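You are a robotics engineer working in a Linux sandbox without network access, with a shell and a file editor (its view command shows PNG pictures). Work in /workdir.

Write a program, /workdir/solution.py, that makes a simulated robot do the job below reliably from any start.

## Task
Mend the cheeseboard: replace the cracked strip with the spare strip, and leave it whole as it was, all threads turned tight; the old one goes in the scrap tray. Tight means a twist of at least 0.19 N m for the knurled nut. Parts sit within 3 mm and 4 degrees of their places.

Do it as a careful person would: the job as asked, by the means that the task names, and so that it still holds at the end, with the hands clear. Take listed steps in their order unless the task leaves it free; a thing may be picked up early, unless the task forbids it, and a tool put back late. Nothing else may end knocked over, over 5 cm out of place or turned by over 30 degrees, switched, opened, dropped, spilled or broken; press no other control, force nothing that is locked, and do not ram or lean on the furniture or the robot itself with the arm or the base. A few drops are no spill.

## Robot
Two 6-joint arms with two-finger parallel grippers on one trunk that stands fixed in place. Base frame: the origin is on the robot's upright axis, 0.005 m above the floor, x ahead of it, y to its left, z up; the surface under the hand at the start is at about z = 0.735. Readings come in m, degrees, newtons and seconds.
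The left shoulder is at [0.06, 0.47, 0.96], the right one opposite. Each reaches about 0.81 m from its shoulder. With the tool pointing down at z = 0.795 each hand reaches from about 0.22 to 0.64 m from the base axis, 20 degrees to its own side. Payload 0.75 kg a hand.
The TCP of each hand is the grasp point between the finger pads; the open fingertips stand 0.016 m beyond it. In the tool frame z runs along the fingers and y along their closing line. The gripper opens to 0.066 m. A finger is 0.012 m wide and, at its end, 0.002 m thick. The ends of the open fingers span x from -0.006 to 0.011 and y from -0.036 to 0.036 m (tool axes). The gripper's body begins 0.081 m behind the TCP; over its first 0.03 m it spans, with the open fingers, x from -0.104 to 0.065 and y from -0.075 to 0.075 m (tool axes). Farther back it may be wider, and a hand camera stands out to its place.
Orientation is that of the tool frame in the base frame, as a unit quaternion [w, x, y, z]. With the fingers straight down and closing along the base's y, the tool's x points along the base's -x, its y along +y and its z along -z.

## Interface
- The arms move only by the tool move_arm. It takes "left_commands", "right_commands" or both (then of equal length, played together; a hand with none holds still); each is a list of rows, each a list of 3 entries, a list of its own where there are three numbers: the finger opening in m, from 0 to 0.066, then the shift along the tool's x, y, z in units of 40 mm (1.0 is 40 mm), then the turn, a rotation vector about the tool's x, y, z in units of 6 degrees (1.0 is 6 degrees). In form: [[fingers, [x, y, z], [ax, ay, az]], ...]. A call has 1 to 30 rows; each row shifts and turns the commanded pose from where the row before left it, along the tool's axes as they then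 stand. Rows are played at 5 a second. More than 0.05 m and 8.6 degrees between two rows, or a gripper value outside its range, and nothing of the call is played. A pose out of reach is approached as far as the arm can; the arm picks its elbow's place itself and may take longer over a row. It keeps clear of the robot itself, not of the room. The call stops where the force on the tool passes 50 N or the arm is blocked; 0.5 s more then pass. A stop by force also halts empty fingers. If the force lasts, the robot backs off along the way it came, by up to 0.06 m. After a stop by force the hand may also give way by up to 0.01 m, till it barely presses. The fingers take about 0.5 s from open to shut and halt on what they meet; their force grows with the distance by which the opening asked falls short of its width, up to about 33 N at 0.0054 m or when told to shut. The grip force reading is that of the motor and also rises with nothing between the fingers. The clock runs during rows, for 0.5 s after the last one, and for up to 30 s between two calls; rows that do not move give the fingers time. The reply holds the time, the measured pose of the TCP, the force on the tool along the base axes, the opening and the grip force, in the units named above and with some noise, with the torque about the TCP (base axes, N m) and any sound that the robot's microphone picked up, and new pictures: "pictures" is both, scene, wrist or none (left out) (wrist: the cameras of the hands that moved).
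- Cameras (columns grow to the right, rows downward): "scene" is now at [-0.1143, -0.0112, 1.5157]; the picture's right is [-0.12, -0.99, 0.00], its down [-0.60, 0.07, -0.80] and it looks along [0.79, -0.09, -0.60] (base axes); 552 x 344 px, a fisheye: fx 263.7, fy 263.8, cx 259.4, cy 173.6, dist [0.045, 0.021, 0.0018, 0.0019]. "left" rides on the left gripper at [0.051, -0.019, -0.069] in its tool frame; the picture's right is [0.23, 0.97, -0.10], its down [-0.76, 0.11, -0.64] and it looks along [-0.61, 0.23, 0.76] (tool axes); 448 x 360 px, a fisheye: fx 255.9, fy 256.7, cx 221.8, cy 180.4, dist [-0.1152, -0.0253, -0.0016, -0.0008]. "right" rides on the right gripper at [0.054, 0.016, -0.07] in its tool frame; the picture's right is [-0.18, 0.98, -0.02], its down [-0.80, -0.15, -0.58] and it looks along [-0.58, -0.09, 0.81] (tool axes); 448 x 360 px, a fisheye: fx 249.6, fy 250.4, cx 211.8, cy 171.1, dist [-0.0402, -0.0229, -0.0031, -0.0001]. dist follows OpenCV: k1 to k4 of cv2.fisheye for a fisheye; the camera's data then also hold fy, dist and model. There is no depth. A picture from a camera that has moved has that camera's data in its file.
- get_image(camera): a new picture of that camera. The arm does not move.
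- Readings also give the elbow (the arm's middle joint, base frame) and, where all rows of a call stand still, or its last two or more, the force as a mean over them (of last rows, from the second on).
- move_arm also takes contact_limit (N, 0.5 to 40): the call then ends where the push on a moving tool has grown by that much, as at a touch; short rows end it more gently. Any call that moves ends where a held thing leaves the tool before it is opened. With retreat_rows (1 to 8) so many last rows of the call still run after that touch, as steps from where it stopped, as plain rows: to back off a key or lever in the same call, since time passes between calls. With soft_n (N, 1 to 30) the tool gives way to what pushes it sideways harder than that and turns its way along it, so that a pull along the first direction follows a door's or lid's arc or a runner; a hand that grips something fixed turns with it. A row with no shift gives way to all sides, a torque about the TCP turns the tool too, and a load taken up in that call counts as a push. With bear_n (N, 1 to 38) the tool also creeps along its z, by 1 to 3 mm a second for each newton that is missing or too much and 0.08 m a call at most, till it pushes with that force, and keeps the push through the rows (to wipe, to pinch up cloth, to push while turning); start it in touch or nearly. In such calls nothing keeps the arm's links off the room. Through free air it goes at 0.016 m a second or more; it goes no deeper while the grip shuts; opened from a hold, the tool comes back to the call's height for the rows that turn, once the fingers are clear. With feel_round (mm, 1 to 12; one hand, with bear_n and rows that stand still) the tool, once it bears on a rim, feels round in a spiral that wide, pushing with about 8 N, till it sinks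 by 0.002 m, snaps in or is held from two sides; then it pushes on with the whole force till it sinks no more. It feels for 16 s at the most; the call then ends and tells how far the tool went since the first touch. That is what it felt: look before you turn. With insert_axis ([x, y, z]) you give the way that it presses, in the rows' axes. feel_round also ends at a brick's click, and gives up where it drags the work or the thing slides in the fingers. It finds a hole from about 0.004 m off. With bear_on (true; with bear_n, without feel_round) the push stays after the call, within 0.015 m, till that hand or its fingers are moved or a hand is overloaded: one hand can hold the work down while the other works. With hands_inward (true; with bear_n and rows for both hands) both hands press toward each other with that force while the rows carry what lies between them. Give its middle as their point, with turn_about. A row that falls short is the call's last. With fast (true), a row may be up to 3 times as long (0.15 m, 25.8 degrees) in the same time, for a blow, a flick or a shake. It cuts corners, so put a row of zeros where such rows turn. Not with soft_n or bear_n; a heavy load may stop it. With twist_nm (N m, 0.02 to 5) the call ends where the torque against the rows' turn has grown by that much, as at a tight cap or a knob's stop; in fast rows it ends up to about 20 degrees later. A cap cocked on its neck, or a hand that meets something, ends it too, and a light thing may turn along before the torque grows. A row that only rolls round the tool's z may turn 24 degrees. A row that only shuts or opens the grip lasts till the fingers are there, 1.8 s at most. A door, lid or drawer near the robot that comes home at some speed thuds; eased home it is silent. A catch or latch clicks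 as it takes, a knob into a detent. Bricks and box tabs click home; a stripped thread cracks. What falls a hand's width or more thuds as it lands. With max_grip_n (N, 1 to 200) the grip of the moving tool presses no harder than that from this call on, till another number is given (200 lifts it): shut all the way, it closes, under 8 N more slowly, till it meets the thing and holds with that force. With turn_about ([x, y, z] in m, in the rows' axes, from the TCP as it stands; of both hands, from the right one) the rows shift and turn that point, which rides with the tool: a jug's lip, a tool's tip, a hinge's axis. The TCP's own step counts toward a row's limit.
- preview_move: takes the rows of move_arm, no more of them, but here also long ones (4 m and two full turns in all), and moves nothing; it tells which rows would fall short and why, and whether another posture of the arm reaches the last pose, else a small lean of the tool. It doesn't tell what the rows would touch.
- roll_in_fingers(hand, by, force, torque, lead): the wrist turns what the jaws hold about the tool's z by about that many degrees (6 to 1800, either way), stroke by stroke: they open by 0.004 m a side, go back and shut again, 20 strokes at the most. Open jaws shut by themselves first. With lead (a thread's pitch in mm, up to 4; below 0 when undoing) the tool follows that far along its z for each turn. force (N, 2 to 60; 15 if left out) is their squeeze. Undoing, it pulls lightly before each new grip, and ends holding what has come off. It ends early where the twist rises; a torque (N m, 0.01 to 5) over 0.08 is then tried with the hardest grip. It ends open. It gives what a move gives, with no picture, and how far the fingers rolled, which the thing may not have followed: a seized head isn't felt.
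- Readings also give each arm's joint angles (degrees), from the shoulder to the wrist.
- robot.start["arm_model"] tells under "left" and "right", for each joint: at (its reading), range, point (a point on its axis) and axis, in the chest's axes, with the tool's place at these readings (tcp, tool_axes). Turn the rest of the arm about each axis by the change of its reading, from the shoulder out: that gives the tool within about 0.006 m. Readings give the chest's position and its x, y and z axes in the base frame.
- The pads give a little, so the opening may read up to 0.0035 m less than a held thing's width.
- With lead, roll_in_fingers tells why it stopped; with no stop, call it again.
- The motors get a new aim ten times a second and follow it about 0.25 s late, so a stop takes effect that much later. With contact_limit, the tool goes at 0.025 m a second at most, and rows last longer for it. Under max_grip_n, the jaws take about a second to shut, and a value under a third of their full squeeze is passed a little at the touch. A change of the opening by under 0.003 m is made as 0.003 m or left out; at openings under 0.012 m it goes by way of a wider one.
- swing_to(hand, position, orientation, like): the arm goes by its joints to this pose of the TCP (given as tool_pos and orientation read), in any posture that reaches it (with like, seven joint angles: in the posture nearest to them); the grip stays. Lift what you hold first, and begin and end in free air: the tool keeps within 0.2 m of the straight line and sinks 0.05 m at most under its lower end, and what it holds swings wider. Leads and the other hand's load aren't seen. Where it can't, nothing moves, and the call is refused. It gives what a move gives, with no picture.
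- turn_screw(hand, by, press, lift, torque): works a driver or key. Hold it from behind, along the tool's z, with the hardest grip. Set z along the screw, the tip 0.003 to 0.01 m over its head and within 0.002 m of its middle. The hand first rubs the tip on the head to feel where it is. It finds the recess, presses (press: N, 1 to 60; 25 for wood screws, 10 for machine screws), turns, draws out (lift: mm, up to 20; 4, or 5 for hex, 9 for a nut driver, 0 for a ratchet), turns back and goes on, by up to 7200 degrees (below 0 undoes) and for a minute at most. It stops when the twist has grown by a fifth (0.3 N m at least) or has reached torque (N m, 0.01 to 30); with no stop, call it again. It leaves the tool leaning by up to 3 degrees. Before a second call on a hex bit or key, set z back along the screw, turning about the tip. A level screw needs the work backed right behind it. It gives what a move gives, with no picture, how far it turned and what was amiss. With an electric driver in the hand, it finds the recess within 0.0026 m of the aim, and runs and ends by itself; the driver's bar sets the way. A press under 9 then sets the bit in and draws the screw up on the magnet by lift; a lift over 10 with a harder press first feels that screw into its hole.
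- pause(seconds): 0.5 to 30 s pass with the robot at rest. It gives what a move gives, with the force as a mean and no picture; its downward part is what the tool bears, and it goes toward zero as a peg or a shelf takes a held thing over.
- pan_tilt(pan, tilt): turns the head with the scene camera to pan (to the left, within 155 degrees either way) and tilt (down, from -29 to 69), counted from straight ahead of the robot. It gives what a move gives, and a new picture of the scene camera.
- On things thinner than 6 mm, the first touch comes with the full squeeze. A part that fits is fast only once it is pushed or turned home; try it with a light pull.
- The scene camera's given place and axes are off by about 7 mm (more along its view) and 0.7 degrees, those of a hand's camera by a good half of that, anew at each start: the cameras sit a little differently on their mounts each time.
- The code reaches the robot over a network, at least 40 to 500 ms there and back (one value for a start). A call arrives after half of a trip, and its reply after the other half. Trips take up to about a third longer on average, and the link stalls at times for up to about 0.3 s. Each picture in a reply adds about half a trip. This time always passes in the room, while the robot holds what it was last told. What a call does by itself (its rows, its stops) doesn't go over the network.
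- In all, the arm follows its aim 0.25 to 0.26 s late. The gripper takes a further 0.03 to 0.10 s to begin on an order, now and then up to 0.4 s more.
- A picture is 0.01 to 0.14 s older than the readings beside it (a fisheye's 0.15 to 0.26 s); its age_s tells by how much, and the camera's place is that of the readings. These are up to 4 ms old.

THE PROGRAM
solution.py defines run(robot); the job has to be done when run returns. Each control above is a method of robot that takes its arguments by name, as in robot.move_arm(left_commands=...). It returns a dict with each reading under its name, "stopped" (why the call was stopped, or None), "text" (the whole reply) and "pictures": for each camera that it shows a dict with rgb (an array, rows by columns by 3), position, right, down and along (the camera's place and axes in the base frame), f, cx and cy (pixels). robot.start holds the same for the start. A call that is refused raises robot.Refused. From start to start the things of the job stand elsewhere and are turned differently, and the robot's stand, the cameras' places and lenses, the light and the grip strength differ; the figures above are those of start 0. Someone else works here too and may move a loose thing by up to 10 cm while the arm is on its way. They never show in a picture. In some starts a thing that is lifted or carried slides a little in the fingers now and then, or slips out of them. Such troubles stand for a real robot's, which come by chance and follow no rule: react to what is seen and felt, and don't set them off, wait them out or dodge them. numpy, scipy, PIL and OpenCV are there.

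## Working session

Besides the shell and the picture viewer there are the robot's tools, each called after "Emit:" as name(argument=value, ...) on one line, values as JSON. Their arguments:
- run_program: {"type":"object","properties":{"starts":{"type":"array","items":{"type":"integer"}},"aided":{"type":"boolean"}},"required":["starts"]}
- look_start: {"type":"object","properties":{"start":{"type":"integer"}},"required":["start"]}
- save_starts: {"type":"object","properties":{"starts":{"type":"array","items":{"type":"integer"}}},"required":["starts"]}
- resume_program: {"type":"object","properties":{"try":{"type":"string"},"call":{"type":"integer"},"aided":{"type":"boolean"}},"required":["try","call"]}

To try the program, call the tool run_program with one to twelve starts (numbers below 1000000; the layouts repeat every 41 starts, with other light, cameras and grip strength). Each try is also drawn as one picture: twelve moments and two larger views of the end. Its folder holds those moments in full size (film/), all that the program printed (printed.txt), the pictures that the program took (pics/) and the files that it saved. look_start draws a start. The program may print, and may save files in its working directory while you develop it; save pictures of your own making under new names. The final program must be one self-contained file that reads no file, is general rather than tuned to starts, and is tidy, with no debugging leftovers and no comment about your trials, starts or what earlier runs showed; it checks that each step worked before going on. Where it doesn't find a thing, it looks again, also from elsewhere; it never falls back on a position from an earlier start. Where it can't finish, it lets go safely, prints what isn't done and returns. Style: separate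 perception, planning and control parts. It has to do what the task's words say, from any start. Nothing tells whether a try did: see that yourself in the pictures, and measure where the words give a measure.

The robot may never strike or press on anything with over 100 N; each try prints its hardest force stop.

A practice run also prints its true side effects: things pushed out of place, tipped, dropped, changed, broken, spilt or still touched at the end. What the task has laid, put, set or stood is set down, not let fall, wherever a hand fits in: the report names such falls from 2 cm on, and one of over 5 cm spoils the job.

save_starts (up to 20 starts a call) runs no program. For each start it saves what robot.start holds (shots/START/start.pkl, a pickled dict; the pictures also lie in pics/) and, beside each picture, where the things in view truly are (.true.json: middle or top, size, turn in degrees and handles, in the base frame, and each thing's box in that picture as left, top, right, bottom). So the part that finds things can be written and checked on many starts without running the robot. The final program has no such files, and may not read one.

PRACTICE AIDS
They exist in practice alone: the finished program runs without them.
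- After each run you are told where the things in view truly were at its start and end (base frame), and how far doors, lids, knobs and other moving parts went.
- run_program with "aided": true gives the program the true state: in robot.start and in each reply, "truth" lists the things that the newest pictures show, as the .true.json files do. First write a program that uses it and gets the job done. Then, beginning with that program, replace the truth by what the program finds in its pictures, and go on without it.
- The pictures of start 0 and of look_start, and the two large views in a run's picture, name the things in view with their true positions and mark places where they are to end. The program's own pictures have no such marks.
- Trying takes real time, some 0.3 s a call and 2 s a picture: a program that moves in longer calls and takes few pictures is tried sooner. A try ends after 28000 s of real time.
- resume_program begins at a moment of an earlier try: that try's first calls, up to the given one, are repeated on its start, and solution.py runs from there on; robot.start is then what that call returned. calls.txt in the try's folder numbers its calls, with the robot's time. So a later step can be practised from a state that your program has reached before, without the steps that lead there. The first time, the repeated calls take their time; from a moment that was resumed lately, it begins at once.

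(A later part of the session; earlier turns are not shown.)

Emit:
run_program(starts=[82,102,106,115,118,119,117,91], aided=true)

```text
start 82: the program ran to its end; ended at 1266 s after 540 calls; force stops 0; side effects: none; picture: runs/028_start82/film.png
truly, at the start (base frame, m): rod strip middle [0.503, 0.077, 0.838], turned -89.0 degrees; padauk board strip middle [0.503, 0.077, 0.783], turned -89.0 degrees; maple board strip middle [0.503, 0.077, 0.802], turned -89.0 degrees; spare strip middle [0.554, 0.373, 0.763], turned -89.0 degrees; maple board strip middle [0.503, 0.077, 0.864], turned -89.0 degrees; handle strip middle [0.503, 0.077, 0.897], turned -89.0 degrees; knurled nut middle [0.502, 0.148, 0.925], turned -89.0 degrees; knurled nut middle [0.504, 0.007, 0.925], turned -89.0 degrees; cracked strip middle [0.503, 0.077, 0.833], turned -89.0 degrees; scrap tray top [0.37, -0.196, 0.739], turned -96.0 degrees; scrap tray middle [0.37, -0.196, 0.754], turned -96.0 degrees; board cradle middle [0.503, 0.077, 0.751], turned -89.0 degrees; repair parts board middle [0.469, 0.372, 0.742], turned -89.0 degrees
truly, at the end (base frame, m): rod strip middle [0.503, 0.077, 0.838], turned -89.0 degrees; padauk board strip middle [0.503, 0.077, 0.783], turned -89.0 degrees; maple board strip middle [0.503, 0.077, 0.802], turned -89.0 degrees; spare strip middle [0.503, 0.076, 0.833], turned -89.0 degrees; maple board strip middle [0.486, 0.363, 0.756], turned -97.0 degrees; handle strip middle [0.515, 0.331, 0.764], turned -98.0 degrees; knurled nut middle [0.493, 0.482, 0.751], turned 46.0 degrees; knurled nut middle [0.44, 0.479, 0.751], turned 70.0 degrees; cracked strip middle [0.368, -0.195, 0.758], turned -96.0 degrees;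 scrap tray top [0.37, -0.196, 0.739], turned -96.0 degrees; repair parts board middle [0.471, 0.372, 0.742], turned -90.0 degrees; board cradle middle [0.503, 0.077, 0.751], turned -89.0 degrees; scrap tray middle [0.37, -0.196, 0.754], turned -96.0 degrees
Trying again, as the maple is not seen in its place.
Trying again, as the maple is not seen in its place.
Trying again, as the maple is not seen in its place.
Trying again, as the fingers did not shut on the maple.
Trying again, as the fingers did not shut on the maple.
step 7 <run_path>.Trouble: the fingers did not shut on the maple

start 102: the program ran to its end; ended at 1867 s after 806 calls; force stops 0; side effects: none; picture: runs/028_start102/film.png
truly, at the start (base frame, m): rod strip middle [0.442, 0.036, 0.841], turned -88.0 degrees; padauk board strip middle [0.442, 0.036, 0.785], turned -88.0 degrees; maple board strip middle [0.442, 0.036, 0.804], turned -88.0 degrees; spare strip middle [0.487, 0.333, 0.764], turned -88.0 degrees; maple board strip middle [0.442, 0.036, 0.868], turned -88.0 degrees; handle strip middle [0.442, 0.036, 0.902], turned -88.0 degrees; knurled nut middle [0.439, 0.108, 0.93], turned -88.0 degrees; knurled nut middle [0.445, -0.037, 0.93], turned -88.0 degrees; cracked strip middle [0.442, 0.036, 0.836], turned -88.0 degrees; scrap tray top [0.451, -0.255, 0.74], turned -82.0 degrees; board cradle middle [0.442, 0.036, 0.752], turned -88.0 degrees; repair parts board middle [0.4, 0.329, 0.743], turned -88.0 degrees; scrap tray middle [0.451, -0.255, 0.755], turned -82.0 degrees
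truly, at the end (base frame, m): rod strip middle [0.442, 0.036, 0.841], turned -88.0 degrees; padauk board strip middle [0.442, 0.037, 0.785], turned -88.0 degrees; maple board strip middle [0.442, 0.037, 0.804], turned -88.0 degrees; spare strip middle [0.443, 0.036, 0.836], turned -88.0 degrees; maple board strip middle [0.442, 0.036, 0.868], turned -88.0 degrees; handle strip middle [0.442, 0.036, 0.902], turned -88.0 degrees; knurled nut middle [0.44, 0.109, 0.93], turned 66.0 degrees; knurled nut middle [0.445, -0.036, 0.93], turned 15.0 degrees; cracked strip middle [0.453, -0.253, 0.759], turned -83.0 degrees; scrap tray top [0.451, -0.255, 0.74], turned -82.0 degrees; repair parts board middle [0.4, 0.329, 0.743], turned -88.0 degrees; scrap tray middle [0.451, -0.255, 0.755], turned -82.0 degrees
Trying again, as the cracked is not seen in its place.
The near nut is tight, at 0.37 N m.
The far nut is tight, at 0.43 N m.
end 806

start 106: the program ran to its end; ended at 1786 s after 909 calls; force stops 0; side effects: none; picture: runs/028_start106/film.png
truly, at the start (base frame, m): rod strip middle [0.456, 0.058, 0.846], turned -86.0 degrees; padauk board strip middle [0.456, 0.058, 0.786], turned -86.0 degrees; maple board strip middle [0.456, 0.058, 0.807], turned -86.0 degrees; spare strip middle [0.5, 0.357, 0.763], turned -86.0 degrees; maple board strip middle [0.456, 0.058, 0.875], turned -86.0 degrees; handle strip middle [0.456, 0.058, 0.912], turned -86.0 degrees; knurled nut middle [0.451, 0.136, 0.942], turned -86.0 degrees; knurled nut middle [0.461, -0.019, 0.942], turned -86.0 degrees; cracked strip middle [0.456, 0.058, 0.841], turned -86.0 degrees; scrap tray top [0.503, -0.262, 0.737], turned -85.0 degrees; finishing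 pyramid middle [0.409, 0.77, 0.891], turned 62.0 degrees; workshop drawing middle [0.232, 0.871, 0.873], its own corners [[0.326, 0.783, 0.873], [0.283, 0.989, 0.873], [0.139, 0.958, 0.873], [0.181, 0.753, 0.873]], 100% lying open; finishing pyramid middle [0.483, 0.859, 0.891], turned 111.0 degrees; finishing pyramid middle [0.464, 0.9, 0.891], turned 144.0 degrees; finishing pyramid middle [0.451, 0.967, 0.891], turned 169.0 degrees; oiled cherry cheese board middle [0.291, 0.853, 0.681], turned 93.0 degrees
truly, at the end (base frame, m): rod strip middle [0.456, 0.059, 0.846], turned -86.0 degrees; padauk board strip middle [0.455, 0.059, 0.786], turned -86.0 degrees; maple board strip middle [0.456, 0.059, 0.807], turned -86.0 degrees; spare strip middle [0.455, 0.059, 0.841], turned -87.0 degrees; maple board strip middle [0.455, 0.059, 0.875], turned -86.0 degrees; handle strip middle [0.455, 0.059, 0.912], turned -86.0 degrees; knurled nut middle [0.451, 0.137, 0.942], turned 95.0 degrees; knurled nut middle [0.46, -0.019, 0.942], turned -90.0 degrees; cracked strip middle [0.499, -0.26, 0.758], turned -85.0 degrees; scrap tray top [0.503, -0.262, 0.737], turned -85.0 degrees; repair parts board middle [0.406, 0.351, 0.74], turned -86.0 degrees; scrap tray middle [0.503, -0.262, 0.754], turned -85.0 degrees
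Trying again, as the near nut slipped out.
Trying again, as the spare is not seen in its place.
The near nut is tight, at 0.39 N m.
The far nut is tight, at 0.39 N m.
end 909

start 115: the program ran to its end; ended at 1513 s after 713 calls; force stops 0; side effects: none; picture: runs/028_start115/film.png
truly, at the start (base frame, m): rod strip middle [0.479, 0.146, 0.845], turned -86.0 degrees; padauk board strip middle [0.479, 0.146, 0.784], turned -86.0 degrees; maple board strip middle [0.479, 0.146, 0.805], turned -86.0 degrees; spare strip middle [0.524, 0.445, 0.761], turned -86.0 degrees; maple board strip middle [0.479, 0.146, 0.874], turned -86.0 degrees; handle strip middle [0.479, 0.146, 0.911], turned -86.0 degrees; knurled nut middle [0.474, 0.225, 0.942], turned -86.0 degrees; knurled nut middle [0.484, 0.068, 0.942], turned -86.0 degrees; cracked strip middle [0.479, 0.146, 0.84], turned -86.0 degrees; scrap tray top [0.359, -0.12, 0.735], turned -82.0 degrees; scrap tray middle [0.359, -0.12, 0.752], turned -82.0 degrees; board cradle middle [0.479, 0.146, 0.749], turned -86.0 degrees; repair parts board middle [0.491, 0.455, 0.739], turned -99.0 degrees
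truly, at the end (base frame, m): rod strip middle [0.479, 0.146, 0.845], turned -86.0 degrees; padauk board strip middle [0.479, 0.146, 0.784], turned -86.0 degrees; maple board strip middle [0.479, 0.146, 0.805], turned -86.0 degrees; spare strip middle [0.479, 0.145, 0.84], turned -87.0 degrees; maple board strip middle [0.479, 0.145, 0.874], turned -86.0 degrees; handle strip middle [0.479, 0.146, 0.911], turned -86.0 degrees; knurled nut middle [0.474, 0.224, 0.942], turned -74.0 degrees; knurled nut middle [0.484, 0.067, 0.942], turned -25.0 degrees; cracked strip middle [0.357, -0.119, 0.756], turned -82.0 degrees; scrap tray top [0.359, -0.12, 0.735], turned -82.0 degrees; scrap tray middle [0.359, -0.12, 0.752], turned -82.0 degrees; board cradle middle [0.479, 0.146, 0.749], turned -86.0 degrees
The near nut is tight, at 0.52 N m.
The far nut is tight, at 0.36 N m.
end 713

start 118: the program ran to its end; ended at 1576 s after 754 calls; force stops 0; side effects: none; picture: runs/028_start118/film.png
truly, at the start (base frame, m): rod strip middle [0.482, 0.09, 0.841], turned -94.0 degrees; padauk board strip middle [0.482, 0.09, 0.783], turned -94.0 degrees; maple board strip middle [0.482, 0.09, 0.803], turned -94.0 degrees; spare strip middle [0.56, 0.381, 0.762], turned -94.0 degrees; maple board strip middle [0.482, 0.09, 0.869], turned -94.0 degrees; handle strip middle [0.482, 0.09, 0.904], turned -94.0 degrees; knurled nut middle [0.487, 0.165, 0.933], turned -94.0 degrees; knurled nut middle [0.478, 0.016, 0.933], turned -94.0 degrees; cracked strip middle [0.482, 0.09, 0.836], turned -94.0 degrees; scrap tray top [0.333, -0.21, 0.737], turned -100.0 degrees; scrap tray middle [0.333, -0.21, 0.753], turned -100.0 degrees; board cradle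 middle [0.482, 0.09, 0.75], turned -94.0 degrees
truly, at the end (base frame, m): rod strip middle [0.482, 0.094, 0.841], turned -94.0 degrees; padauk board strip middle [0.482, 0.094, 0.783], turned -94.0 degrees; maple board strip middle [0.482, 0.094, 0.803], turned -94.0 degrees; spare strip middle [0.482, 0.093, 0.836], turned -94.0 degrees; maple board strip middle [0.482, 0.094, 0.869], turned -94.0 degrees; handle strip middle [0.482, 0.094, 0.903], turned -94.0 degrees; knurled nut middle [0.487, 0.168, 0.933], turned 26.0 degrees; knurled nut middle [0.477, 0.019, 0.933], turned 93.0 degrees; cracked strip middle [0.336, -0.209, 0.757], turned -101.0 degrees; scrap tray top [0.333, -0.21, 0.737], turned -100.0 degrees; scrap tray middle [0.333, -0.21, 0.753], turned -100.0 degrees; repair parts board middle [0.471, 0.387, 0.74], turned -94.0 degrees
The near nut is tight, at 0.42 N m.
The far nut is tight, at 0.43 N m.
end 754

start 119: the program ran to its end; ended at 1710 s after 824 calls; force stops 0; side effects: none; picture: runs/028_start119/film.png
truly, at the start (base frame, m): rod strip middle [0.44, 0.058, 0.85], turned -85.0 degrees; padauk board strip middle [0.44, 0.058, 0.795], turned -85.0 degrees; maple board strip middle [0.44, 0.058, 0.814], turned -85.0 degrees; spare strip middle [0.466, 0.357, 0.774], turned -85.0 degrees; maple board strip middle [0.44, 0.058, 0.876], turned -85.0 degrees; handle strip middle [0.44, 0.058, 0.908], turned -85.0 degrees; knurled nut middle [0.433, 0.128, 0.936], turned -85.0 degrees; knurled nut middle [0.446, -0.012, 0.936], turned -85.0 degrees; cracked strip middle [0.44, 0.058, 0.845], turned -85.0 degrees; scrap tray top [0.375, -0.268, 0.751], turned -94.0 degrees; scrap tray middle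 [0.375, -0.268, 0.766], turned -94.0 degrees; board cradle middle [0.44, 0.058, 0.763], turned -85.0 degrees; repair parts board middle [0.419, 0.363, 0.754], turned -99.0 degrees
truly, at the end (base frame, m): rod strip middle [0.439, 0.059, 0.85], turned -85.0 degrees; padauk board strip middle [0.44, 0.058, 0.795], turned -85.0 degrees; maple board strip middle [0.44, 0.058, 0.814], turned -85.0 degrees; spare strip middle [0.439, 0.058, 0.845], turned -85.0 degrees; maple board strip middle [0.439, 0.058, 0.876], turned -85.0 degrees; handle strip middle [0.439, 0.058, 0.908], turned -85.0 degrees; knurled nut middle [0.433, 0.129, 0.936], turned -48.0 degrees; knurled nut middle [0.446, -0.012, 0.936], turned 51.0 degrees; cracked strip middle [0.377, -0.266, 0.77], turned -94.0 degrees; scrap tray top [0.375, -0.268, 0.751], turned -94.0 degrees; scrap tray middle [0.375, -0.268, 0.766], turned -94.0 degrees; repair parts board middle [0.419, 0.363, 0.754], turned -99.0 degrees
The near nut is tight, at 0.34 N m.
The far nut is tight, at 0.33 N m.
end 824

start 117: the program ran to its end; ended at 1366 s after 621 calls; force stops 0; side effects: none; picture: runs/028_start117/film.png
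truly, at the start (base frame, m): rod strip middle [0.344, 0.127, 0.851], turned -88.0 degrees; padauk board strip middle [0.344, 0.127, 0.789], turned -88.0 degrees; maple board strip middle [0.344, 0.127, 0.81], turned -88.0 degrees; spare strip middle [0.4, 0.424, 0.765], turned -88.0 degrees; maple board strip middle [0.344, 0.127, 0.881], turned -88.0 degrees; handle strip middle [0.344, 0.127, 0.918], turned -88.0 degrees; knurled nut middle [0.341, 0.207, 0.949], turned -88.0 degrees; knurled nut middle [0.346, 0.047, 0.949], turned -88.0 degrees; cracked strip middle [0.344, 0.127, 0.845], turned -88.0 degrees; scrap tray top [0.392, -0.185, 0.738], turned -69.0 degrees; scrap tray middle [0.392, -0.185, 0.755], turned -69.0 degrees; board cradle middle [0.344, 0.127, 0.752], turned -88.0 degrees
truly, at the end (base frame, m): rod strip middle [0.344, 0.127, 0.851], turned -88.0 degrees; padauk board strip middle [0.343, 0.127, 0.789], turned -88.0 degrees; maple board strip middle [0.343, 0.128, 0.81], turned -88.0 degrees; spare strip middle [0.343, 0.128, 0.845], turned -88.0 degrees; maple board strip middle [0.343, 0.127, 0.88], turned -88.0 degrees; handle strip middle [0.343, 0.127, 0.918], turned -88.0 degrees; knurled nut middle [0.341, 0.208, 0.949], turned 15.0 degrees; knurled nut middle [0.346, 0.047, 0.949], turned -65.0 degrees; cracked strip middle [0.393, -0.184, 0.76], turned -69.0 degrees; scrap tray top [0.392, -0.185, 0.738], turned -69.0 degrees; repair parts board middle [0.304, 0.424, 0.742], turned -88.0 degrees; scrap tray middle [0.392, -0.185, 0.755], turned -69.0 degrees; board cradle middle [0.344, 0.127, 0.752], turned -88.0 degrees; leaflet middle [0.602, 0.22, 0.867], turned -96.0 degrees
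The near nut is tight, at 0.44 N m.
The far nut is tight, at 0.33 N m.
end 621

start 91: the program ran to its end; ended at 694 s after 344 calls; force stops 0; side effects: none; picture: runs/028_start91/film.png
truly, at the start (base frame, m): rod strip middle [0.372, 0.09, 0.854], turned -88.0 degrees; padauk board strip middle [0.372, 0.09, 0.795], turned -88.0 degrees; maple board strip middle [0.372, 0.09, 0.815], turned -88.0 degrees; spare strip middle [0.425, 0.387, 0.772], turned -88.0 degrees; maple board strip middle [0.372, 0.09, 0.882], turned -88.0 degrees; handle strip middle [0.372, 0.09, 0.918], turned -88.0 degrees; knurled nut middle [0.37, 0.166, 0.948], turned -88.0 degrees; knurled nut middle [0.375, 0.014, 0.948], turned -88.0 degrees; cracked strip middle [0.372, 0.09, 0.849], turned -88.0 degrees; scrap tray top [0.35, -0.23, 0.747], turned -89.0 degrees; board cradle middle [0.372, 0.09, 0.76], turned -88.0 degrees; scrap tray middle [0.35, -0.23, 0.763], turned -89.0 degrees; repair parts board middle [0.299, 0.395, 0.751], turned -81.0 degrees; leaflet middle [0.582, 0.011, 0.876], turned -81.0 degrees
truly, at the end (base frame, m): rod strip middle [0.372, 0.089, 0.854], turned -88.0 degrees; padauk board strip middle [0.372, 0.089, 0.795], turned -88.0 degrees; maple board strip middle [0.372, 0.089, 0.815], turned -88.0 degrees; spare strip middle [0.372, 0.089, 0.849], turned -88.0 degrees; maple board strip middle [0.351, 0.428, 0.765], turned -81.0 degrees; handle strip middle [0.284, 0.393, 0.774], turned -81.0 degrees; knurled nut middle [0.31, 0.514, 0.76], turned 76.0 degrees; knurled nut middle [0.343, 0.28, 0.76], turned -164.0 degrees; cracked strip middle [0.35, -0.229, 0.767], turned -90.0 degrees; scrap tray top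 [0.35, -0.23, 0.747], turned -89.0 degrees; board cradle middle [0.372, 0.09, 0.76], turned -88.0 degrees; leaflet middle [0.582, 0.011, 0.876], turned -81.0 degrees; scrap tray middle [0.35, -0.23, 0.763], turned -89.0 degrees; repair parts board middle [0.299, 0.395, 0.751], turned -82.0 degrees
Trying again, as there is no room for the maple.
Trying again, as there is no room for the maple.
Trying again, as there is no room for the maple.
Trying again, as there is no room for the maple.
Trying again, as there is no room for the maple.
step 7 <run_path>.Trouble: there is no room for the maple
```

```bash
cd /workdir; sed -n '/=== step 3/,$p' runs/028_start82/out.txt | cut -c1-230 | grep -v ' aim \| down ' | tail -90
```

```text
437 t 1058 lookl 0.6s  tray:0.58 cradle:0.59 spare:0.58 cracke:0.62 maple:0.03 | hold [  9.98  -0.08 -13.37  -0.45 -15.42  -0.17]
      truth spare d[ 0.  2. -1.] tilt0 yaw-90.0 maple d[-48. -14.  -2.] tilt0 yaw-97.0 handle d[-10.   0.  -1.] tilt0 yaw-98.0
443 t 1070 lookl 0.1s  tray:0.68 cradle:0.60 mat:0.60 cracke:0.67 maple:0.05 handle:0.18 near n:0.28 far nu:0.46 
      truth maple d[-47. -15.  -2.] tilt0 yaw-97.0 handle d[-11.   1.  -1.] tilt0 yaw-98.0
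=== step 7 fit_strip maple call 443 t 1069.50
446 t 1078 lookl 0.4s ('maple',) mat:0.53 handle:0.37 far nu:0.53 
      truth maple d[-47. -15.  -2.] tilt0 yaw-97.0 handle d[-11.   1.  -1.] tilt0 yaw-98.0
PRINT Trying again, as the maple is not seen in its place.
attempt:1854 fit_strip:1813 fetch:1808 pick_up:1435 approach:1400 look:1373 g:1959 take_in:1929 take_in:986
   find left maple False moved [0. 0. 0.] yaw -89 face 0  scale 0.935
   find left maple True moved [-162.51   38.72   -8.38] yaw -89 face 0 support 0.36 scale 0.935
457 t 1113 lookl 0.4s ('maple',) mat:0.79 
      truth maple d[-210.   24.  -10.] tilt0 yaw-97.0 handle d[-11.   1.  -1.] tilt0 yaw-98.0
PRINT Trying again, as the maple is not seen in its place.
attempt:1854 fit_strip:1813 fetch:1808 pick_up:1435 approach:1400 look:1373 g:1959 take_in:1929 take_in:986
   find left maple False moved [0. 0. 0.] yaw -89 face 0  scale 0.935
   find left maple True moved [-30.05  39.76  -0.8 ] yaw -90 face 0 support 0.37 scale 0.935
469 t 1148 lookl 0.6s ('maple',) mat:0.53 handle:0.01 near n:0.26 far nu:0.39 
      truth maple d[-240.   64.  -10.] tilt0 yaw-97.0 handle d[-11.   1.  -1.] tilt0 yaw-98.0
PRINT Trying again, as the maple is not seen in its place.
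attempt:1854 fit_strip:1813 fetch:1803 take_off:1760 pick_up:1435 approach:1400 look:1373 g:1959 take_in:1929 take_in:986
   find left maple False moved [0. 0. 0.] yaw -90 face 0  scale 0.935
   find left maple True moved [-0.39  0.44 -0.31] yaw -89 face 0 support 0.42 scale 0.935
481 t 1189 lookl 0.6s ('maple',) mat:0.69 maple:0.35 handle:0.03 near n:0.22 far nu:0.46 
      truth maple d[-236.   65.  -13.] tilt0 yaw-97.0 handle d[-11.   1.  -1.] tilt0 yaw-98.0
484 t 1194 lookl 0.3s ('maple',) mat:0.68 maple:0.16 handle:0.23 near n:0.18 far nu:0.35 
      truth maple d[-236.   65.  -13.] tilt0 yaw-97.0 handle d[-12.   1.  -1.] tilt0 yaw-98.0
   TEXT 485 ["left hand out of reach, approached as far as the arm can: row 2 (row 2: the arm would meet the robot's body; short by 0.005 m and 0.0 degrees)"]
   TEXT 486 ["left hand out of reach, approached as far as the arm can: row 1 (row 1: the arm would meet the robot's body; short by 0.019 m and 0.0 degrees)"]
   TEXT 487 ["left hand out of reach, approached as far as the arm can: row 1 (row 1: the arm would meet the robot's body; short by 0.019 m and 0.0 degrees)"]
   TEXT 488 ["left hand out of reach, approached as far as the arm can: row 1 (row 1: the arm would meet the robot's body; short by 0.019 m and 0.0 degrees)"]
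   TEXT 489 ["left hand out of reach, approached as far as the arm can: row 1 (row 1: the arm would meet the robot's body; short by 0.02 m and 0.0 degrees)"]
490 t 1203 lookl 0.4s  mat:0.71 maple:0.15 handle:0.26 near n:0.19 far nu:0.37 
      truth maple d[-236.   65.  -13.] tilt0 yaw-97.0 handle d[-12.   1.  -1.] tilt0 yaw-98.0
PRINT Trying again, as the fingers did not shut on the maple.
attempt:1854 fit_strip:1813 fetch:1803 take_off:1760 pick_up:1440 shut_on:1415
499 t 1216 lookl 0.4s ('maple',) mat:0.69 maple:0.16 handle:0.03 near n:0.31 far nu:0.47 
      truth maple d[-236.   64.  -13.] tilt0 yaw-97.0 handle d[-12.   1.  -1.] tilt0 yaw-98.0
502 t 1221 lookl 0.3s ('maple',) mat:0.68 maple:0.16 handle:0.30 near n:0.20 far nu:0.37 
      truth maple d[-236.   64.  -13.] tilt0 yaw-97.0 handle d[-12.   1.  -1.] tilt0 yaw-98.0
   TEXT 503 ["left hand out of reach, approached as far as the arm can: row 1 (row 1: the arm would meet the robot's body; short by 0.005 m and 0.0 degrees)"]
   TEXT 505 ["left hand out of reach, approached as far as the arm can: row 1 (row 1: the arm would meet the robot's body; short by 0.022 m and 1.0 degrees)"]
   TEXT 507 ["left hand out of reach, approached as far as the arm can: row 1 (row 1: the arm would meet the robot's body; short by 0.023 m and 1.0 degrees)"]
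   TEXT 509 ["left hand out of reach, approached as far as the arm can: row 1 (row 1: the arm would meet the robot's body; short by 0.022 m and 1.0 degrees)"]
   TEXT 511 ["left hand out of reach, approached as far as the arm can: row 1 (row 1: the arm would meet the robot's body; short by 0.022 m and 1.0 degrees)"]
512 t 1233 lookl 0.3s  mat:0.68 maple:0.15 handle:0.30 near n:0.23 far nu:0.35 
      truth maple d[-236.   64.  -13.] tilt0 yaw-97.0 handle d[-12.   1.  -1.] tilt0 yaw-98.0
PRINT Trying again, as the fingers did not shut on the maple.
attempt:1854 fit_strip:1813 fetch:1803 take_off:1760 pick_up:1440 shut_on:1415
521 t 1246 lookl 0.3s ('maple',) mat:0.69 maple:0.19 handle:0.05 near n:0.24 far nu:0.51 
      truth maple d[-236.   64.  -13.] tilt0 yaw-97.0 handle d[-12.   1.  -1.] tilt0 yaw-98.0
524 t 1251 lookl 0.3s ('maple',) mat:0.68 maple:0.16 handle:0.26 near n:0.19 far nu:0.39 
      truth maple d[-236.   64.  -13.] tilt0 yaw-97.0 handle d[-12.   1.  -1.] tilt0 yaw-98.0
   TEXT 525 ["left hand out of reach, approached as far as the arm can: row 1 (row 1: the arm would meet the robot's body; short by 0.007 m and 1.0 degrees)"]
   TEXT 527 ["left hand out of reach, approached as far as the arm can: row 1 (row 1: the arm would meet the robot's body; short by 0.025 m and 2.0 degrees)"]
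   TEXT 529 ["left hand out of reach, approached as far as the arm can: row 1 (row 1: the arm would meet the robot's body; short by 0.026 m and 2.0 degrees)"]
   TEXT 531 ["left hand out of reach, approached as far as the arm can: row 1 (row 1: the arm would meet the robot's body; short by 0.025 m and 2.0 degrees)"]
   TEXT 533 ["left hand out of reach, approached as far as the arm can: row 1 (row 1: the arm would meet the robot's body; short by 0.025 m and 3.0 degrees)"]
534 t 1262 lookl 0.3s  mat:0.73 maple:0.16 handle:0.26 near n:0.18 far nu:0.39 
      truth maple d[-236.   64.  -13.] tilt0 yaw-97.0 handle d[-12.   1.  -1.] tilt0 yaw-98.0
Traceback (most recent call last):
  File "solution.py", line 1854, in attempt
    return step(name)
  File "solution.py", line 1813, in fit_strip
    self.fetch(name)
    ~~~~~~~~~~^^^^^^
  File "solution.py", line 1803, in fetch
    self.take_off(name)
    ~~~~~~~~~~~~~^^^^^^
  File "solution.py", line 1760, in take_off
    left.pick_up(name, free_grips(self.world, "left", name, self.world.face(name)))
    ~~~~~~~~~~~~^^^^^^^^^^^^^^^^^^^^^^^^^^^^^^^^^^^^^^^^^^^^^^^^^^^^^^^^^^^^^^^^^^^
  File "solution.py", line 1440, in pick_up
    self.shut_on(name)
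    ~~~~~~~~~~~~^^^^^^
  File "solution.py", line 1415, in shut_on
    raise Trouble(f"the fingers did not shut on the {name}")
<run_path>.Trouble: the fingers did not shut on the maple

The above exception was the direct cause of the following exception:

Traceback (most recent call last):
  File "solution.py", line 1982, in run
    J.attempt(f,*a)
    ~~~~~~~~~^^^^^^
  File "solution.py", line 1857, in attempt
    raise Trouble(trouble) from trouble
<run_path>.Trouble: the fingers did not shut on the maple

PRINT step 7 <run_path>.Trouble: the fingers did not shut on the maple
```

```bash
cd /workdir && sed -n '/=== step 3/,$p' runs/028_start91/out.txt | cut -c1-230 | grep -v ' aim \| down ' | tail -70
```

```text
=== step 6 fit_strip spare call 283 t 605.20
288 t 615 lookl 0.3s ('spare',) spare:0.70 mat:0.53 maple:0.67 handle:0.84 far nu:0.77 
291 t 618 lookl 0.2s ('spare',) spare:0.71 mat:0.59 maple:0.66 handle:0.82 far nu:0.71 
293 t 622 lookl 0.2s  spare:0.70 maple:0.66 handle:0.84 far nu:0.68 
296 t 625 lookl 0.4s  spare:0.67 maple:0.71 handle:0.77 far nu:0.70 | hold [  4.61  -0.03 -13.07   0.04 -11.99   0.05]
      truth spare d[-2.  1. -2.] tilt0 yaw-88.0
299 t 634 lookl 0.5s ('cradle',) cradle:0.71 spare:0.78 | hold [  4.61  -0.03 -13.17   0.22 -11.83   0.02]
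      truth spare d[-2.  1. -1.] tilt0 yaw-88.0
302 t 639 lookl 0.4s  cradle:0.70 spare:0.80 | hold [  4.65  -0.01 -13.18   0.26 -11.86   0.03]
      truth spare d[-1.  2. -2.] tilt0 yaw-88.0
304 t 643 lookl 0.6s  cradle:0.72 spare:0.80 handle:0.46 | hold [  4.66   0.   -13.16   0.27 -11.78   0.02]
      truth spare d[-1.  2. -2.] tilt1 yaw-88.0
306 t 646 lookl 0.4s  cradle:0.70 spare:0.80 | hold [  4.73   0.02 -13.11   0.32 -11.87   0.02]
      truth spare d[-2.  1. -2.] tilt0 yaw-88.0
308 t 650 lookl 0.5s  cradle:0.77 spare:0.79 handle:0.55 | hold [  4.75   0.02 -13.14   0.29 -12.07   0.03]
      truth spare d[-2.  2. -2.] tilt1 yaw-88.0
308 depths [1.77 1.52] | F [2.4, -0.3, 11.4] [0.45, 0.17, -0.04] w 21.80
311 t 654 lookl 0.5s ('cradle',) cradle:0.73 spare:0.78 | hold [  4.82   0.02 -13.11   0.3  -12.13   0.02]
      truth spare d[-1.  2. -2.] tilt1 yaw-88.0
314 t 659 lookl 0.4s  cradle:0.76 spare:0.79 handle:0.47 | hold [  4.88   0.03 -13.18   0.29 -12.18   0.02]
      truth spare d[-2.  2. -2.] tilt1 yaw-88.0
316 t 662 lookl 0.4s  cradle:0.74 spare:0.76 handle:0.51 | hold [  4.88   0.03 -13.24   0.28 -12.16  -0.  ]
      truth spare d[-2.  1. -2.] tilt1 yaw-88.0
316 depths [6.3  5.73] | F [1.4, -0.3, 2.3] [0.19, 0.11, 0.01] w 21.80
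328 t 676 lookl 0.4s  cradle:0.71 spare:0.62 handle:0.55 near n:0.20 | hold [  4.86   0.05 -13.18   0.37 -11.81  -0.01]
      truth spare d[-2.  1. -1.] tilt0 yaw-88.0
334 t 686 lookl 0.2s  cradle:0.55 mat:0.35 maple:0.63 handle:0.60 near n:0.24 far nu:0.47 
=== step 7 fit_strip maple call 334 t 686.00
PRINT Trying again, as there is no room for the maple.
attempt:1854 fit_strip:1813 fetch:1803 take_off:1760 pick_up:1433 plan_grip:1221 roomiest:1163
PRINT Trying again, as there is no room for the maple.
attempt:1854 fit_strip:1813 fetch:1803 take_off:1760 pick_up:1433 plan_grip:1221 roomiest:1163
PRINT Trying again, as there is no room for the maple.
attempt:1854 fit_strip:1813 fetch:1803 take_off:1760 pick_up:1433 plan_grip:1221 roomiest:1163
PRINT Trying again, as there is no room for the maple.
attempt:1854 fit_strip:1813 fetch:1803 take_off:1760 pick_up:1433 plan_grip:1221 roomiest:1163
PRINT Trying again, as there is no room for the maple.
attempt:1854 fit_strip:1813 fetch:1803 take_off:1760 pick_up:1433 plan_grip:1221 roomiest:1163
Traceback (most recent call last):
  File "solution.py", line 1854, in attempt
    return step(name)
  File "solution.py", line 1813, in fit_strip
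    self.fetch(name)
    ~~~~~~~~~~^^^^^^
  File "solution.py", line 1803, in fetch
    self.take_off(name)
    ~~~~~~~~~~~~~^^^^^^
  File "solution.py", line 1760, in take_off
    left.pick_up(name, free_grips(self.world, "left", name, self.world.face(name)))
    ~~~~~~~~~~~~^^^^^^^^^^^^^^^^^^^^^^^^^^^^^^^^^^^^^^^^^^^^^^^^^^^^^^^^^^^^^^^^^^^
  File "solution.py", line 1433, in pick_up
    grip = plan_grip(world, self.side, name, grips)
  File "solution.py", line 1221, in plan_grip
    return roomiest(world, name, [(rest, {side: grip}) for grip in grips], ground, 16 * MM)[1][side]
           ~~~~~~~~^^^^^^^^^^^^^^^^^^^^^^^^^^^^^^^^^^^^^^^^^^^^^^^^^^^^^^^^^^^^^^^^^^^^^^^^
  File "solution.py", line 1163, in roomiest
    raise Trouble(f"there is no room for the {name}")
<run_path>.Trouble: there is no room for the maple

The above exception was the direct cause of the following exception:

Traceback (most recent call last):
  File "solution.py", line 1982, in run
    J.attempt(f,*a)
    ~~~~~~~~~^^^^^^
  File "solution.py", line 1857, in attempt
    raise Trouble(trouble) from trouble
<run_path>.Trouble: there is no room for the maple

PRINT step 7 <run_path>.Trouble: there is no room for the maple
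```

```bash
cd /workdir && sed -n 1,430p src/b_see.py
```

```text
from a_geo import *


# ======================================================================================
# Perception: shapes. All of them share one scale factor, which is estimated.
# ======================================================================================

LENGTH, THICKNESS = 220 * MM, 22 * MM
HEIGHT = {"cracked": 40 * MM, "spare": 40 * MM, "maple": 26 * MM, "handle": 44 * MM,
          "near nut": 15 * MM, "far nut": 15 * MM}
ROD_X, ROD_TOP, ROD_RADIUS = 75 * MM, 204.5 * MM, 3 * MM
NUT_RADIUS, PITCH, THREAD = 12.4 * MM, 1.04 * MM, 6.5 * MM
TIGHT = 0.19
MAT_HALF, MAT_TOP = 140 * MM, 9 * MM
TRAY_HALF, TRAY_RIM = (135 * MM, 60 * MM), 40 * MM
LEVEL = {"tray": 4 * MM, "cradle": 13 * MM, "mat": MAT_TOP, "bench": 0.0}
# The middle of each part's top in the whole board, whose x runs from the near to the far rod.
SEAT = {"cracked": (0, 0, 124 * MM), "spare": (0, 0, 124 * MM), "maple": (0, 0, 150 * MM),
        "handle": (0, 0, 194 * MM), "near nut": (-ROD_X, 0, 209 * MM), "far nut": (ROD_X, 0, 209 * MM)}


def segment(a, b, count):
    a, b = np.array(a, float), np.array(b, float)
    share = (np.arange(count) + 0.7) / (count + 0.4)
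    return np.hstack([a + share[:, None] * (b - a), np.tile(unit(b - a), (count, 1))])


def circle(x, z, radius, count):
    a = np.arange(count) * 2 * np.pi / count
    return np.c_[x + radius * np.cos(a), radius * np.sin(a), z + 0 * a, -np.sin(a), np.cos(a), 0 * a]


class Block:
    """A box. Its edges are rows of a point and a direction."""

    def __init__(self, low, high, step=4 * MM):
        self.low, self.high = np.array(low, float), np.array(high, float)
        ends = np.array([self.low, self.high])
        lines = []
        for axis in range(3):
            for corner in ((0, 0, 0), (0, 0, 1), (0, 1, 0), (0, 1, 1)):
                a = ends[np.roll(corner, axis), range(3)]
                span = self.high[axis] - self.low[axis]
                lines.append(segment(a, a + span * np.eye(3)[axis], max(1, int(span / step))))
        self.lines = np.vstack(lines)

    def edges(self, eye):
        return self.lines

    def hides(self, eye, points):
        ray = eye - points + 1e-12
        t0, t1 = (self.low + 1e-6 - points) / ray, (self.high - 1e-6 - points) / ray
        enter, leave = np.minimum(t0, t1).max(1), np.maximum(t0, t1).min(1)
        return (leave > np.maximum(enter, 0.01)) & (enter < 1)


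class Basin(Block):
    """A box that is open on top, and so is taken to hide only its own edges."""

    def edges(self, eye):
        return self.lines[~super().hides(eye, self.lines[:, :3])]

    def hides(self, eye, points):
        return np.zeros(len(points), bool)


class Drum:
    """An upright cylinder on the x axis."""

    def __init__(self, x, radius, low, high, count):
        self.x, self.radius, self.low, self.high = x, radius, low, high
        self.rim = circle(x, high, radius, count)

    def edges(self, eye):
        bearing = np.arctan2(eye[1], eye[0] - self.x)
        opening = np.arccos(min(1, self.radius / np.hypot(eye[1], eye[0] - self.x)))
        lines = [self.rim]
        for a in (bearing - opening, bearing + opening) if opening > 1 else ():
            x, y = self.x + self.radius * np.cos(a), self.radius * np.sin(a)
            lines.append(segment((x, y, self.low), (x, y, self.high), int((self.high - self.low) / (4 * MM))))
        return np.vstack(lines)

    def hides(self, eye, points):
        ray, p = eye - points + 1e-12, points[:, :2] - (self.x, 0)
        a, b = (ray[:, :2] ** 2).sum(1), (p * ray[:, :2]).sum(1)
        square = b * b - a * ((p * p).sum(1) - (self.radius - 1e-5) ** 2)
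        root = np.sqrt(np.maximum(square, 0))
        t0, t1 = (self.low - points[:, 2]) / ray[:, 2], (self.high - 1e-6 - points[:, 2]) / ray[:, 2]
        enter = np.maximum((-b - root) / a, np.minimum(t0, t1))
        leave = np.minimum((-b + root) / a, np.maximum(t0, t1))
        return (square > 0) & (leave > np.maximum(enter, 0.005)) & (enter < 1)


class Marks:
    """Edges that hide nothing, such as the rim of a bore."""

    def __init__(self, *lines):
        self.lines = np.vstack(lines)

    def edges(self, eye):
        return self.lines

    def hides(self, eye, points):
        return np.zeros(len(points), bool)


def slab(half_x, half_y, low, high, step=4 * MM):
    return Block((-half_x, -half_y, low), (half_x, half_y, high), step)


def shape_of(name):
    """The solids of a thing. Loose parts have their origin on top, the rest on the bench."""
    if name.endswith("nut"):
        return [Drum(0, NUT_RADIUS, -10 * MM, 0, 36), Marks(circle(0, 0, 3.25 * MM, 12))]
    if name in HEIGHT:
        return [slab(LENGTH / 2, THICKNESS / 2, -HEIGHT[name], 0),
                Marks(*(circle(x, 0, 3.9 * MM, 12) for x in (-ROD_X, ROD_X)))]
    if name == "board":
        levels = np.array([14, 44, 58, 84]) * MM
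        return ([slab(LENGTH / 2, THICKNESS / 2, a, b, 6 * MM) for a, b in zip(levels, levels[1:])]
                + [Drum(x, ROD_RADIUS, levels[-1], ROD_TOP - MM, 10) for x in (-ROD_X, ROD_X)])
    if name == "cradle":
        rails = (((-100, 12, 14), (100, 27.3, 32)), ((-100, -27.3, 14), (100, -12, 32)),
                 ((111, -26.3, 14), (124, 26.3, 33)), ((-124, -26.3, 14), (-111, 26.3, 33)))
        return ([slab(130.5 * MM, 58.3 * MM, 2 * MM, 11.5 * MM, 6 * MM)]
                + [Block(np.array(a) * MM, np.array(b) * MM, 12 * MM) for a, b in rails])
    if name == "mat":
        return [slab(MAT_HALF, MAT_HALF, 0, MAT_TOP, 10 * MM)]
    return [Basin(*bounds_of(name), 5 * MM)]


def bounds_of(name):
    """Two corners of a box round a thing."""
    x, y, z = {"board": (LENGTH / 2, THICKNESS / 2, ROD_TOP), "cradle": (131 * MM, 59 * MM, 33 * MM),
               "mat": (MAT_HALF, MAT_HALF, MAT_TOP), "tray": (*TRAY_HALF, TRAY_RIM)
               }.get(name, (NUT_RADIUS, NUT_RADIUS, 0) if name.endswith("nut") else (LENGTH / 2, THICKNESS / 2, 0))
    return np.array([(-x, -y, -HEIGHT.get(name, 0)), (x, y, z)])


def size_of(name, face=0):
    """Length, width and height of a part that has rolled over by so many quarter turns."""
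    return np.ptp(bounds_of(name), axis=0)[[0, 2, 1] if face % 2 else [0, 1, 2]]


def lying(name, face, scale):
    """The pose of a resting thing over the point of the ground under its middle."""
    if name not in HEIGHT:
        return np.eye(4)
    return shift(z=size_of(name, face)[2] * scale / 2) @ turn(x=face * np.pi / 2) @ shift(z=HEIGHT[name] * scale / 2)


# Corners of a finger in the tool's frame, with y counted from half the opening.
FINGER = np.array([[0.8, -0.1, 16], [10.2, -0.1, 16], [10.2, 2.5, 16], [18.6, 19.9, -25], [-23, 6.4, -50],
                   [22, 27, -42], [24, 60, -50], [24, 60, -85], [-28, 8, -85], [-28, 8, -64],
                   [26, 6, -50]]) * MM
OWN_BASE = Block((-0.3, -0.7, 0.74), (0.165, 0.7, 0.835), 1.0)


def finger_corners(opening):
    return [(FINGER + (0, opening / 2, 0)) * (1, sign, 1) for sign in (-1, 1)]


def finger_edges(opening):
    return np.vstack([segment(c[i], c[j], count) for c in finger_corners(opening)
                      for i, j, count in ((0, 4, 20), (0, 1, 3), (2, 3, 16))])


# ======================================================================================
# Perception: pictures
# ======================================================================================

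def sample(image, uv):
    """Values of an image at an array of pixel places."""
    grid = uv.reshape(len(uv), -1, 2).astype(np.float32)
    return cv2.remap(image, grid, None, cv2.INTER_LINEAR).reshape(uv.shape[:-1] + image.shape[2:])


def doubled(normal):
    """Pixel directions with their angle doubled, so that opposite ones are alike."""
    return np.c_[normal[:, 0] ** 2 - normal[:, 1] ** 2, 2 * normal[:, 0] * normal[:, 1]]


def balanced(normal):
    """Weighted edge directions, in which the few short edges of a long thing count for more."""
    wanted = doubled(normal)
    weight = 1 / (np.maximum(wanted @ wanted.T, 0).mean(1) + 0.15)
    return wanted * (weight / weight.sum())[:, None]


class Picture:
    """One fisheye picture with its lens data."""

    def __init__(self, camera, data):
        self.camera, self.rgb = camera, data["rgb"]
        self.focal = np.array([data["f"], data["fy"]])
        self.centre = np.array([data["cx"], data["cy"]])
        self.dist = np.array(data["dist"])
        axes = np.array([data["right"], data["down"], data["along"]]).T
        self.stated = pose(Rotation.from_matrix(axes).as_matrix(), data["position"])
        gain = 200 / max(np.percentile(self.rgb.max(2), 85), 40)
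        self.smooth = cv2.GaussianBlur(self.rgb.astype(np.float32) * np.float32(gain), (0, 0), 0.7)
        lit = (cv2.blur(self.rgb.max(2), (15, 15)) > 10).astype(np.float32)
        self.usable = cv2.erode(lit, np.ones((21, 21)))
        self.usable[:4] = self.usable[-4:] = self.usable[:, :4] = self.usable[:, -4:] = 0

    def project(self, points):
        """Pixel places of points given in the camera's frame."""
        radius = np.hypot(points[..., 0], points[..., 1]) + 1e-12
        angle = np.arctan2(radius, points[..., 2])
        bend = np.polyval([*self.dist[::-1], 1], np.minimum(angle, 1.15) ** 2)
        return points[..., :2] * (angle * bend / radius)[..., None] * self.focal + self.centre

    def shows(self, uv):
        return sample(self.usable, uv) > 0.99

    def rays(self):
        """The line of sight of every second pixel."""
        rows, columns = np.mgrid[0.5:self.rgb.shape[0]:2, 0.5:self.rgb.shape[1]:2]
        flat = (np.dstack([columns, rows]) - self.centre) / self.focal
        angles = np.linspace(0, 1.5, 200)
        radii = angles * np.polyval([*self.dist[::-1], 1], np.minimum(angles, 1.15) ** 2)
        angle = np.interp(np.linalg.norm(flat, axis=2), radii, angles)[..., None]
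        return np.dstack([unit(flat) * np.sin(angle), np.cos(angle)])

    def covered_by(self, solids):
        """A mask of what some solids cover. Each comes with the way from the camera's frame into its own."""
        rays = self.rays()
        mask = np.zeros(rays.shape[:2], np.uint8)
        for back, solid in solids:
            mask |= solid.hides(back[:3, 3], apply(back, 2 * rays.reshape(-1, 3))).reshape(mask.shape)
        return cv2.dilate(cv2.resize(mask, self.usable.shape[::-1]), np.ones((7, 7))) > 0

    def mask_fingers(self, tool_in_camera, opening):
        mask = np.zeros(self.usable.shape, np.uint8)
        share = np.linspace(0, 1, 9)[:, None, None, None]
        for corners in finger_corners(opening):
            for group in ((0, 1, 2, 3, 4, 5, 10), (4, 5, 6, 7, 8, 9, 10)):
                c = corners[list(group)]
                filled = (c[None, :, None] * share + c[None, None] * (1 - share)).reshape(-1, 3)
                uv = self.project(apply(tool_in_camera, filled))
                cv2.fillConvexPoly(mask, cv2.convexHull(uv.round().astype(np.int32)), 1)
        self.usable[cv2.dilate(mask, np.ones((7, 7))) > 0] = 0

    def likeness(self, name, bench):
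        """Where the colour suits a thing, given some pixel places that mostly show the bench.

        The tray is red, wood and brass are warm, and the mat is pale and cooler than the bench.
        """
        red, green, blue = cv2.split(cv2.blur(self.smooth, (3, 3)) + 3)
        if name == "tray":
            return red > 1.7 * green
        if name != "mat":
            return (red > 1.25 * blue) & (red < 2.2 * green)
        warmth = red * red / (green * blue)
        usual = np.percentile(sample(warmth, bench), 65) if len(bench) else 0
        return (warmth < max(0.7 * usual, 1.28)) & (green > 80)

    def edge_field(self):
        """Edge direction at each pixel, as a doubled angle with a length of up to one."""
        gx, gy = (cv2.Sobel(self.smooth, cv2.CV_32F, *d) / 8 for d in ((1, 0), (0, 1)))
        field = np.dstack([(gx * gx - gy * gy).sum(2), 2 * (gx * gy).sum(2)])
        return field * (self.usable / (np.linalg.norm(field, axis=2) + 100))[..., None]

    def warps(self, uv, normal):
        """Smooth shifts of edges by one pixel: the errors that neighbouring edge points have in common."""
        knots = np.mgrid[0:self.rgb.shape[1] + 1:88, 0:self.rgb.shape[0] + 1:86].reshape(2, -1).T
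        shares = unit(np.exp(-((uv[:, None] - knots) ** 2).sum(2) / 88 ** 2))
        return (shares[:, :, None] * normal[:, None]).reshape(len(uv), -1)

    def edges_near(self, uv, normal, reach):
        """Offsets along each normal at which the colour changes most, and the size of that change."""
        steps = np.arange(-reach - 1, reach + 1.01, 0.5)
        line = uv[:, None] + steps[:, None] * normal[:, None]
        along = (normal[:, ::-1] * (1, -1))[:, None]
        profile = np.mean([sample(self.smooth, line + k * along) for k in (-1.5, -0.5, 0.5, 1.5)], axis=0)
        change = np.linalg.norm(profile[:, 2:] - profile[:, :-2], axis=2)
        a, b, c = change[:, :-2], change[:, 1:-1], change[:, 2:]
        peak = (b > a) & (b >= c) & (b > 4) & self.shows(line[:, 2:-2])
        offset = steps[2:-2] + 0.25 * (a - c) / np.minimum(a - 2 * b + c, -1e-6)
        return np.where(peak, offset, 99), np.where(peak, b, 0)


# ======================================================================================
# Perception: the estimate of where everything is
# ======================================================================================

def spread(xy=0.0, z=0.0, tilt=0.0, yaw=0.0):
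    """Standard deviations of a pose, from millimetres and degrees."""
    return np.array([xy * MM, xy * MM, z * MM, tilt * DEG, tilt * DEG, yaw * DEG]) + 1e-7


class Thing:
    """A rigid thing. It hangs from a parent frame by a scaled anchor and a fixed pose."""

    def __init__(self, name, parent, anchor, local):
        self.solids = shape_of(name)
        self.parent, self.anchor, self.local = parent, np.array(anchor, float), local


class Filter:
    """A Kalman filter over the things' poses and the errors of the arms and cameras.

    Each picture is taken in by drawing the things' edges onto the edges found in it.
    """

    WOBBLE = spread(0.7, 0.7, 0.13, 0.1)
    EDGE_NOISE, SHARED_NOISE = 0.8, 0.5

    def __init__(self, start):
        self.mean, self.cov, self.index = np.zeros(0), np.zeros((0, 0)), {}
        self.things, self.links, self.mount, self.q, self.q_seen, self.opening = {}, {}, {}, {}, {}, {}
        self.lost = set()
        self.assume("scale", [1], [0.05])
        self.assume("bench", [0.74], [0.008])
        self.assume("scene lens", np.zeros(6), spread(6, 10, 0.7, 0.7))
        for side in ("left", "right"):
            self.links[side] = Linkage(start, side)
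            self.mount[side] = inverse(read_pose(start, side)) @ Picture(side, start["pictures"][side]).stated
            self.assume(side + " zero", np.zeros(6), np.array([1.5, 1, 1.2, 2.7, 2.5, 2]) * DEG)
            self.assume(side + " sag", np.zeros(6), np.array([1e-4, 0.05, 0.12, 0.4, 0.4, 1e-4]) * DEG)
            self.assume(side + " tool", (-2 * MM, 0, 0), np.full(3, 0.3 * MM))
            self.assume(side + " wobble", np.zeros(6), self.WOBBLE)
            self.assume(side + " lens", np.zeros(6), spread(2.5, 6, 0.3, 0.3))
            self.tie_fingertips(side)
        self.read(start)
        self.q_seen = dict(self.q)

    def __getitem__(self, name):
        return self.mean[self.index[name]]

    @property
    def scale(self):
        return self["scale"][0]

    def assume(self, name, mean, sd):
        """Set a block of the state afresh."""
        if name not in self.index:
            self.index[name] = len(self.mean) + np.arange(len(mean))
            self.mean = np.pad(self.mean, (0, len(mean)))
            self.cov = np.pad(self.cov, (0, len(mean)))
        i = self.index[name]
        self.mean[i] = mean
        self.cov[i] = self.cov[:, i] = 0
        self.loosen(name, sd)

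    def loosen(self, name, sd):
        i = self.index[name]
        self.cov[i, i] += np.square(sd)

    def fade(self, name, kept, sd):
        """Keep a share of what is known of a block of the state, and draw the rest anew."""
        share = np.ones(len(self.mean))
        share[self.index[name]] = kept
        self.mean, self.cov = self.mean * share, self.cov * np.outer(share, share)
        self.loosen(name, sd * np.sqrt(1 - kept ** 2))

    def tie_fingertips(self, side):
        """Whatever the errors of an arm's joints, its fingertips are within millimetres of where they are read."""
        links = self.links[side]
        point = np.array([0.38, links.shoulder[1] / 2, 0.85])
        self.q[side] = links.solve(shift(*point) @ turn(y=np.pi))
        twists = self.twists(side)
        slope = twists[:3] + np.cross(twists[3:].T, point).T
        shared = slope @ self.cov
        self.cov = self.cov - shared.T @ np.linalg.solve(shared @ slope.T + np.eye(3) * (4 * MM) ** 2, shared)

    def put(self, name, parent, local, sd, anchor=(0, 0, 0)):
        self.things[name] = Thing(name, parent, anchor, local)
        self.assume(name, np.zeros(6), sd)
        self.lost.discard(name)

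    def group(self, name):
        """A thing and all that rides on it."""
        return [name] + [rider for other, thing in self.things.items() if thing.parent == name
                         for rider in self.group(other)]

    @property
    def known(self):
        missing = {rider for name in self.lost for rider in self.group(name)}
        return [name for name in self.things if name not in missing]

    def fork(self):
        """A copy on which a guess can be tried."""
        other = copy.copy(self)
        other.__dict__ = {key: copy.copy(value) for key, value in vars(self).items()}
        return other

    def adopt(self, other):
        vars(self).update(vars(other))

    def read(self, reply):
        for side, links in self.links.items():
            self.q[side] = links.solve(read_pose(reply, side))
            self.opening[side] = reply[side + "_grip_width"]

    def tool_at(self, side, q):
        """Where the tool truly is when its joints read q."""
        links = self.links[side]
        true = links.forward(q + self[side + " zero"] + self[side + " sag"] * links.loads(q))
        return true @ shift(*self[side + " tool"]) @ nudge(self[side + " wobble"])

    def joints_for(self, side, T):
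        """The joint readings at which the tool truly is at T."""
        links = self.links[side]
        q = links.solve(T @ inverse(shift(*self[side + " tool"]) @ nudge(self[side + " wobble"]))) - self[side + " zero"]
        return q - self[side + " sag"] * links.loads(q - self[side + " sag"] * links.loads(q))

    def pose(self, name):
        if name == "bench":
            return shift(z=self["bench"][0])
        if name in self.links:
            return self.tool_at(name, self.q[name])
        if name.endswith("lens"):
            camera = name.split()[0]
            holder = self.pose(camera) if camera in self.links else np.eye(4)
            return holder @ self.mount[camera] @ nudge(self[name])
        thing = self.things[name]
        return self.pose(thing.parent) @ shift(*thing.anchor * self.scale) @ thing.local @ nudge(self[name])

    def sized(self, name):
        return self.pose(name) @ np.diag([self.scale] * 3 + [1])

    def blocks_of(self, name):
        if name in self.links:
            return [name + part for part in (" zero", " sag", " tool", " wobble")]
        if name in self.things:
            return [name, "scale"] + self.blocks_of(self.things[name].parent)
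        camera = name.split()[0]
        return [name] + (self.blocks_of(camera) if camera in self.links else [])
```

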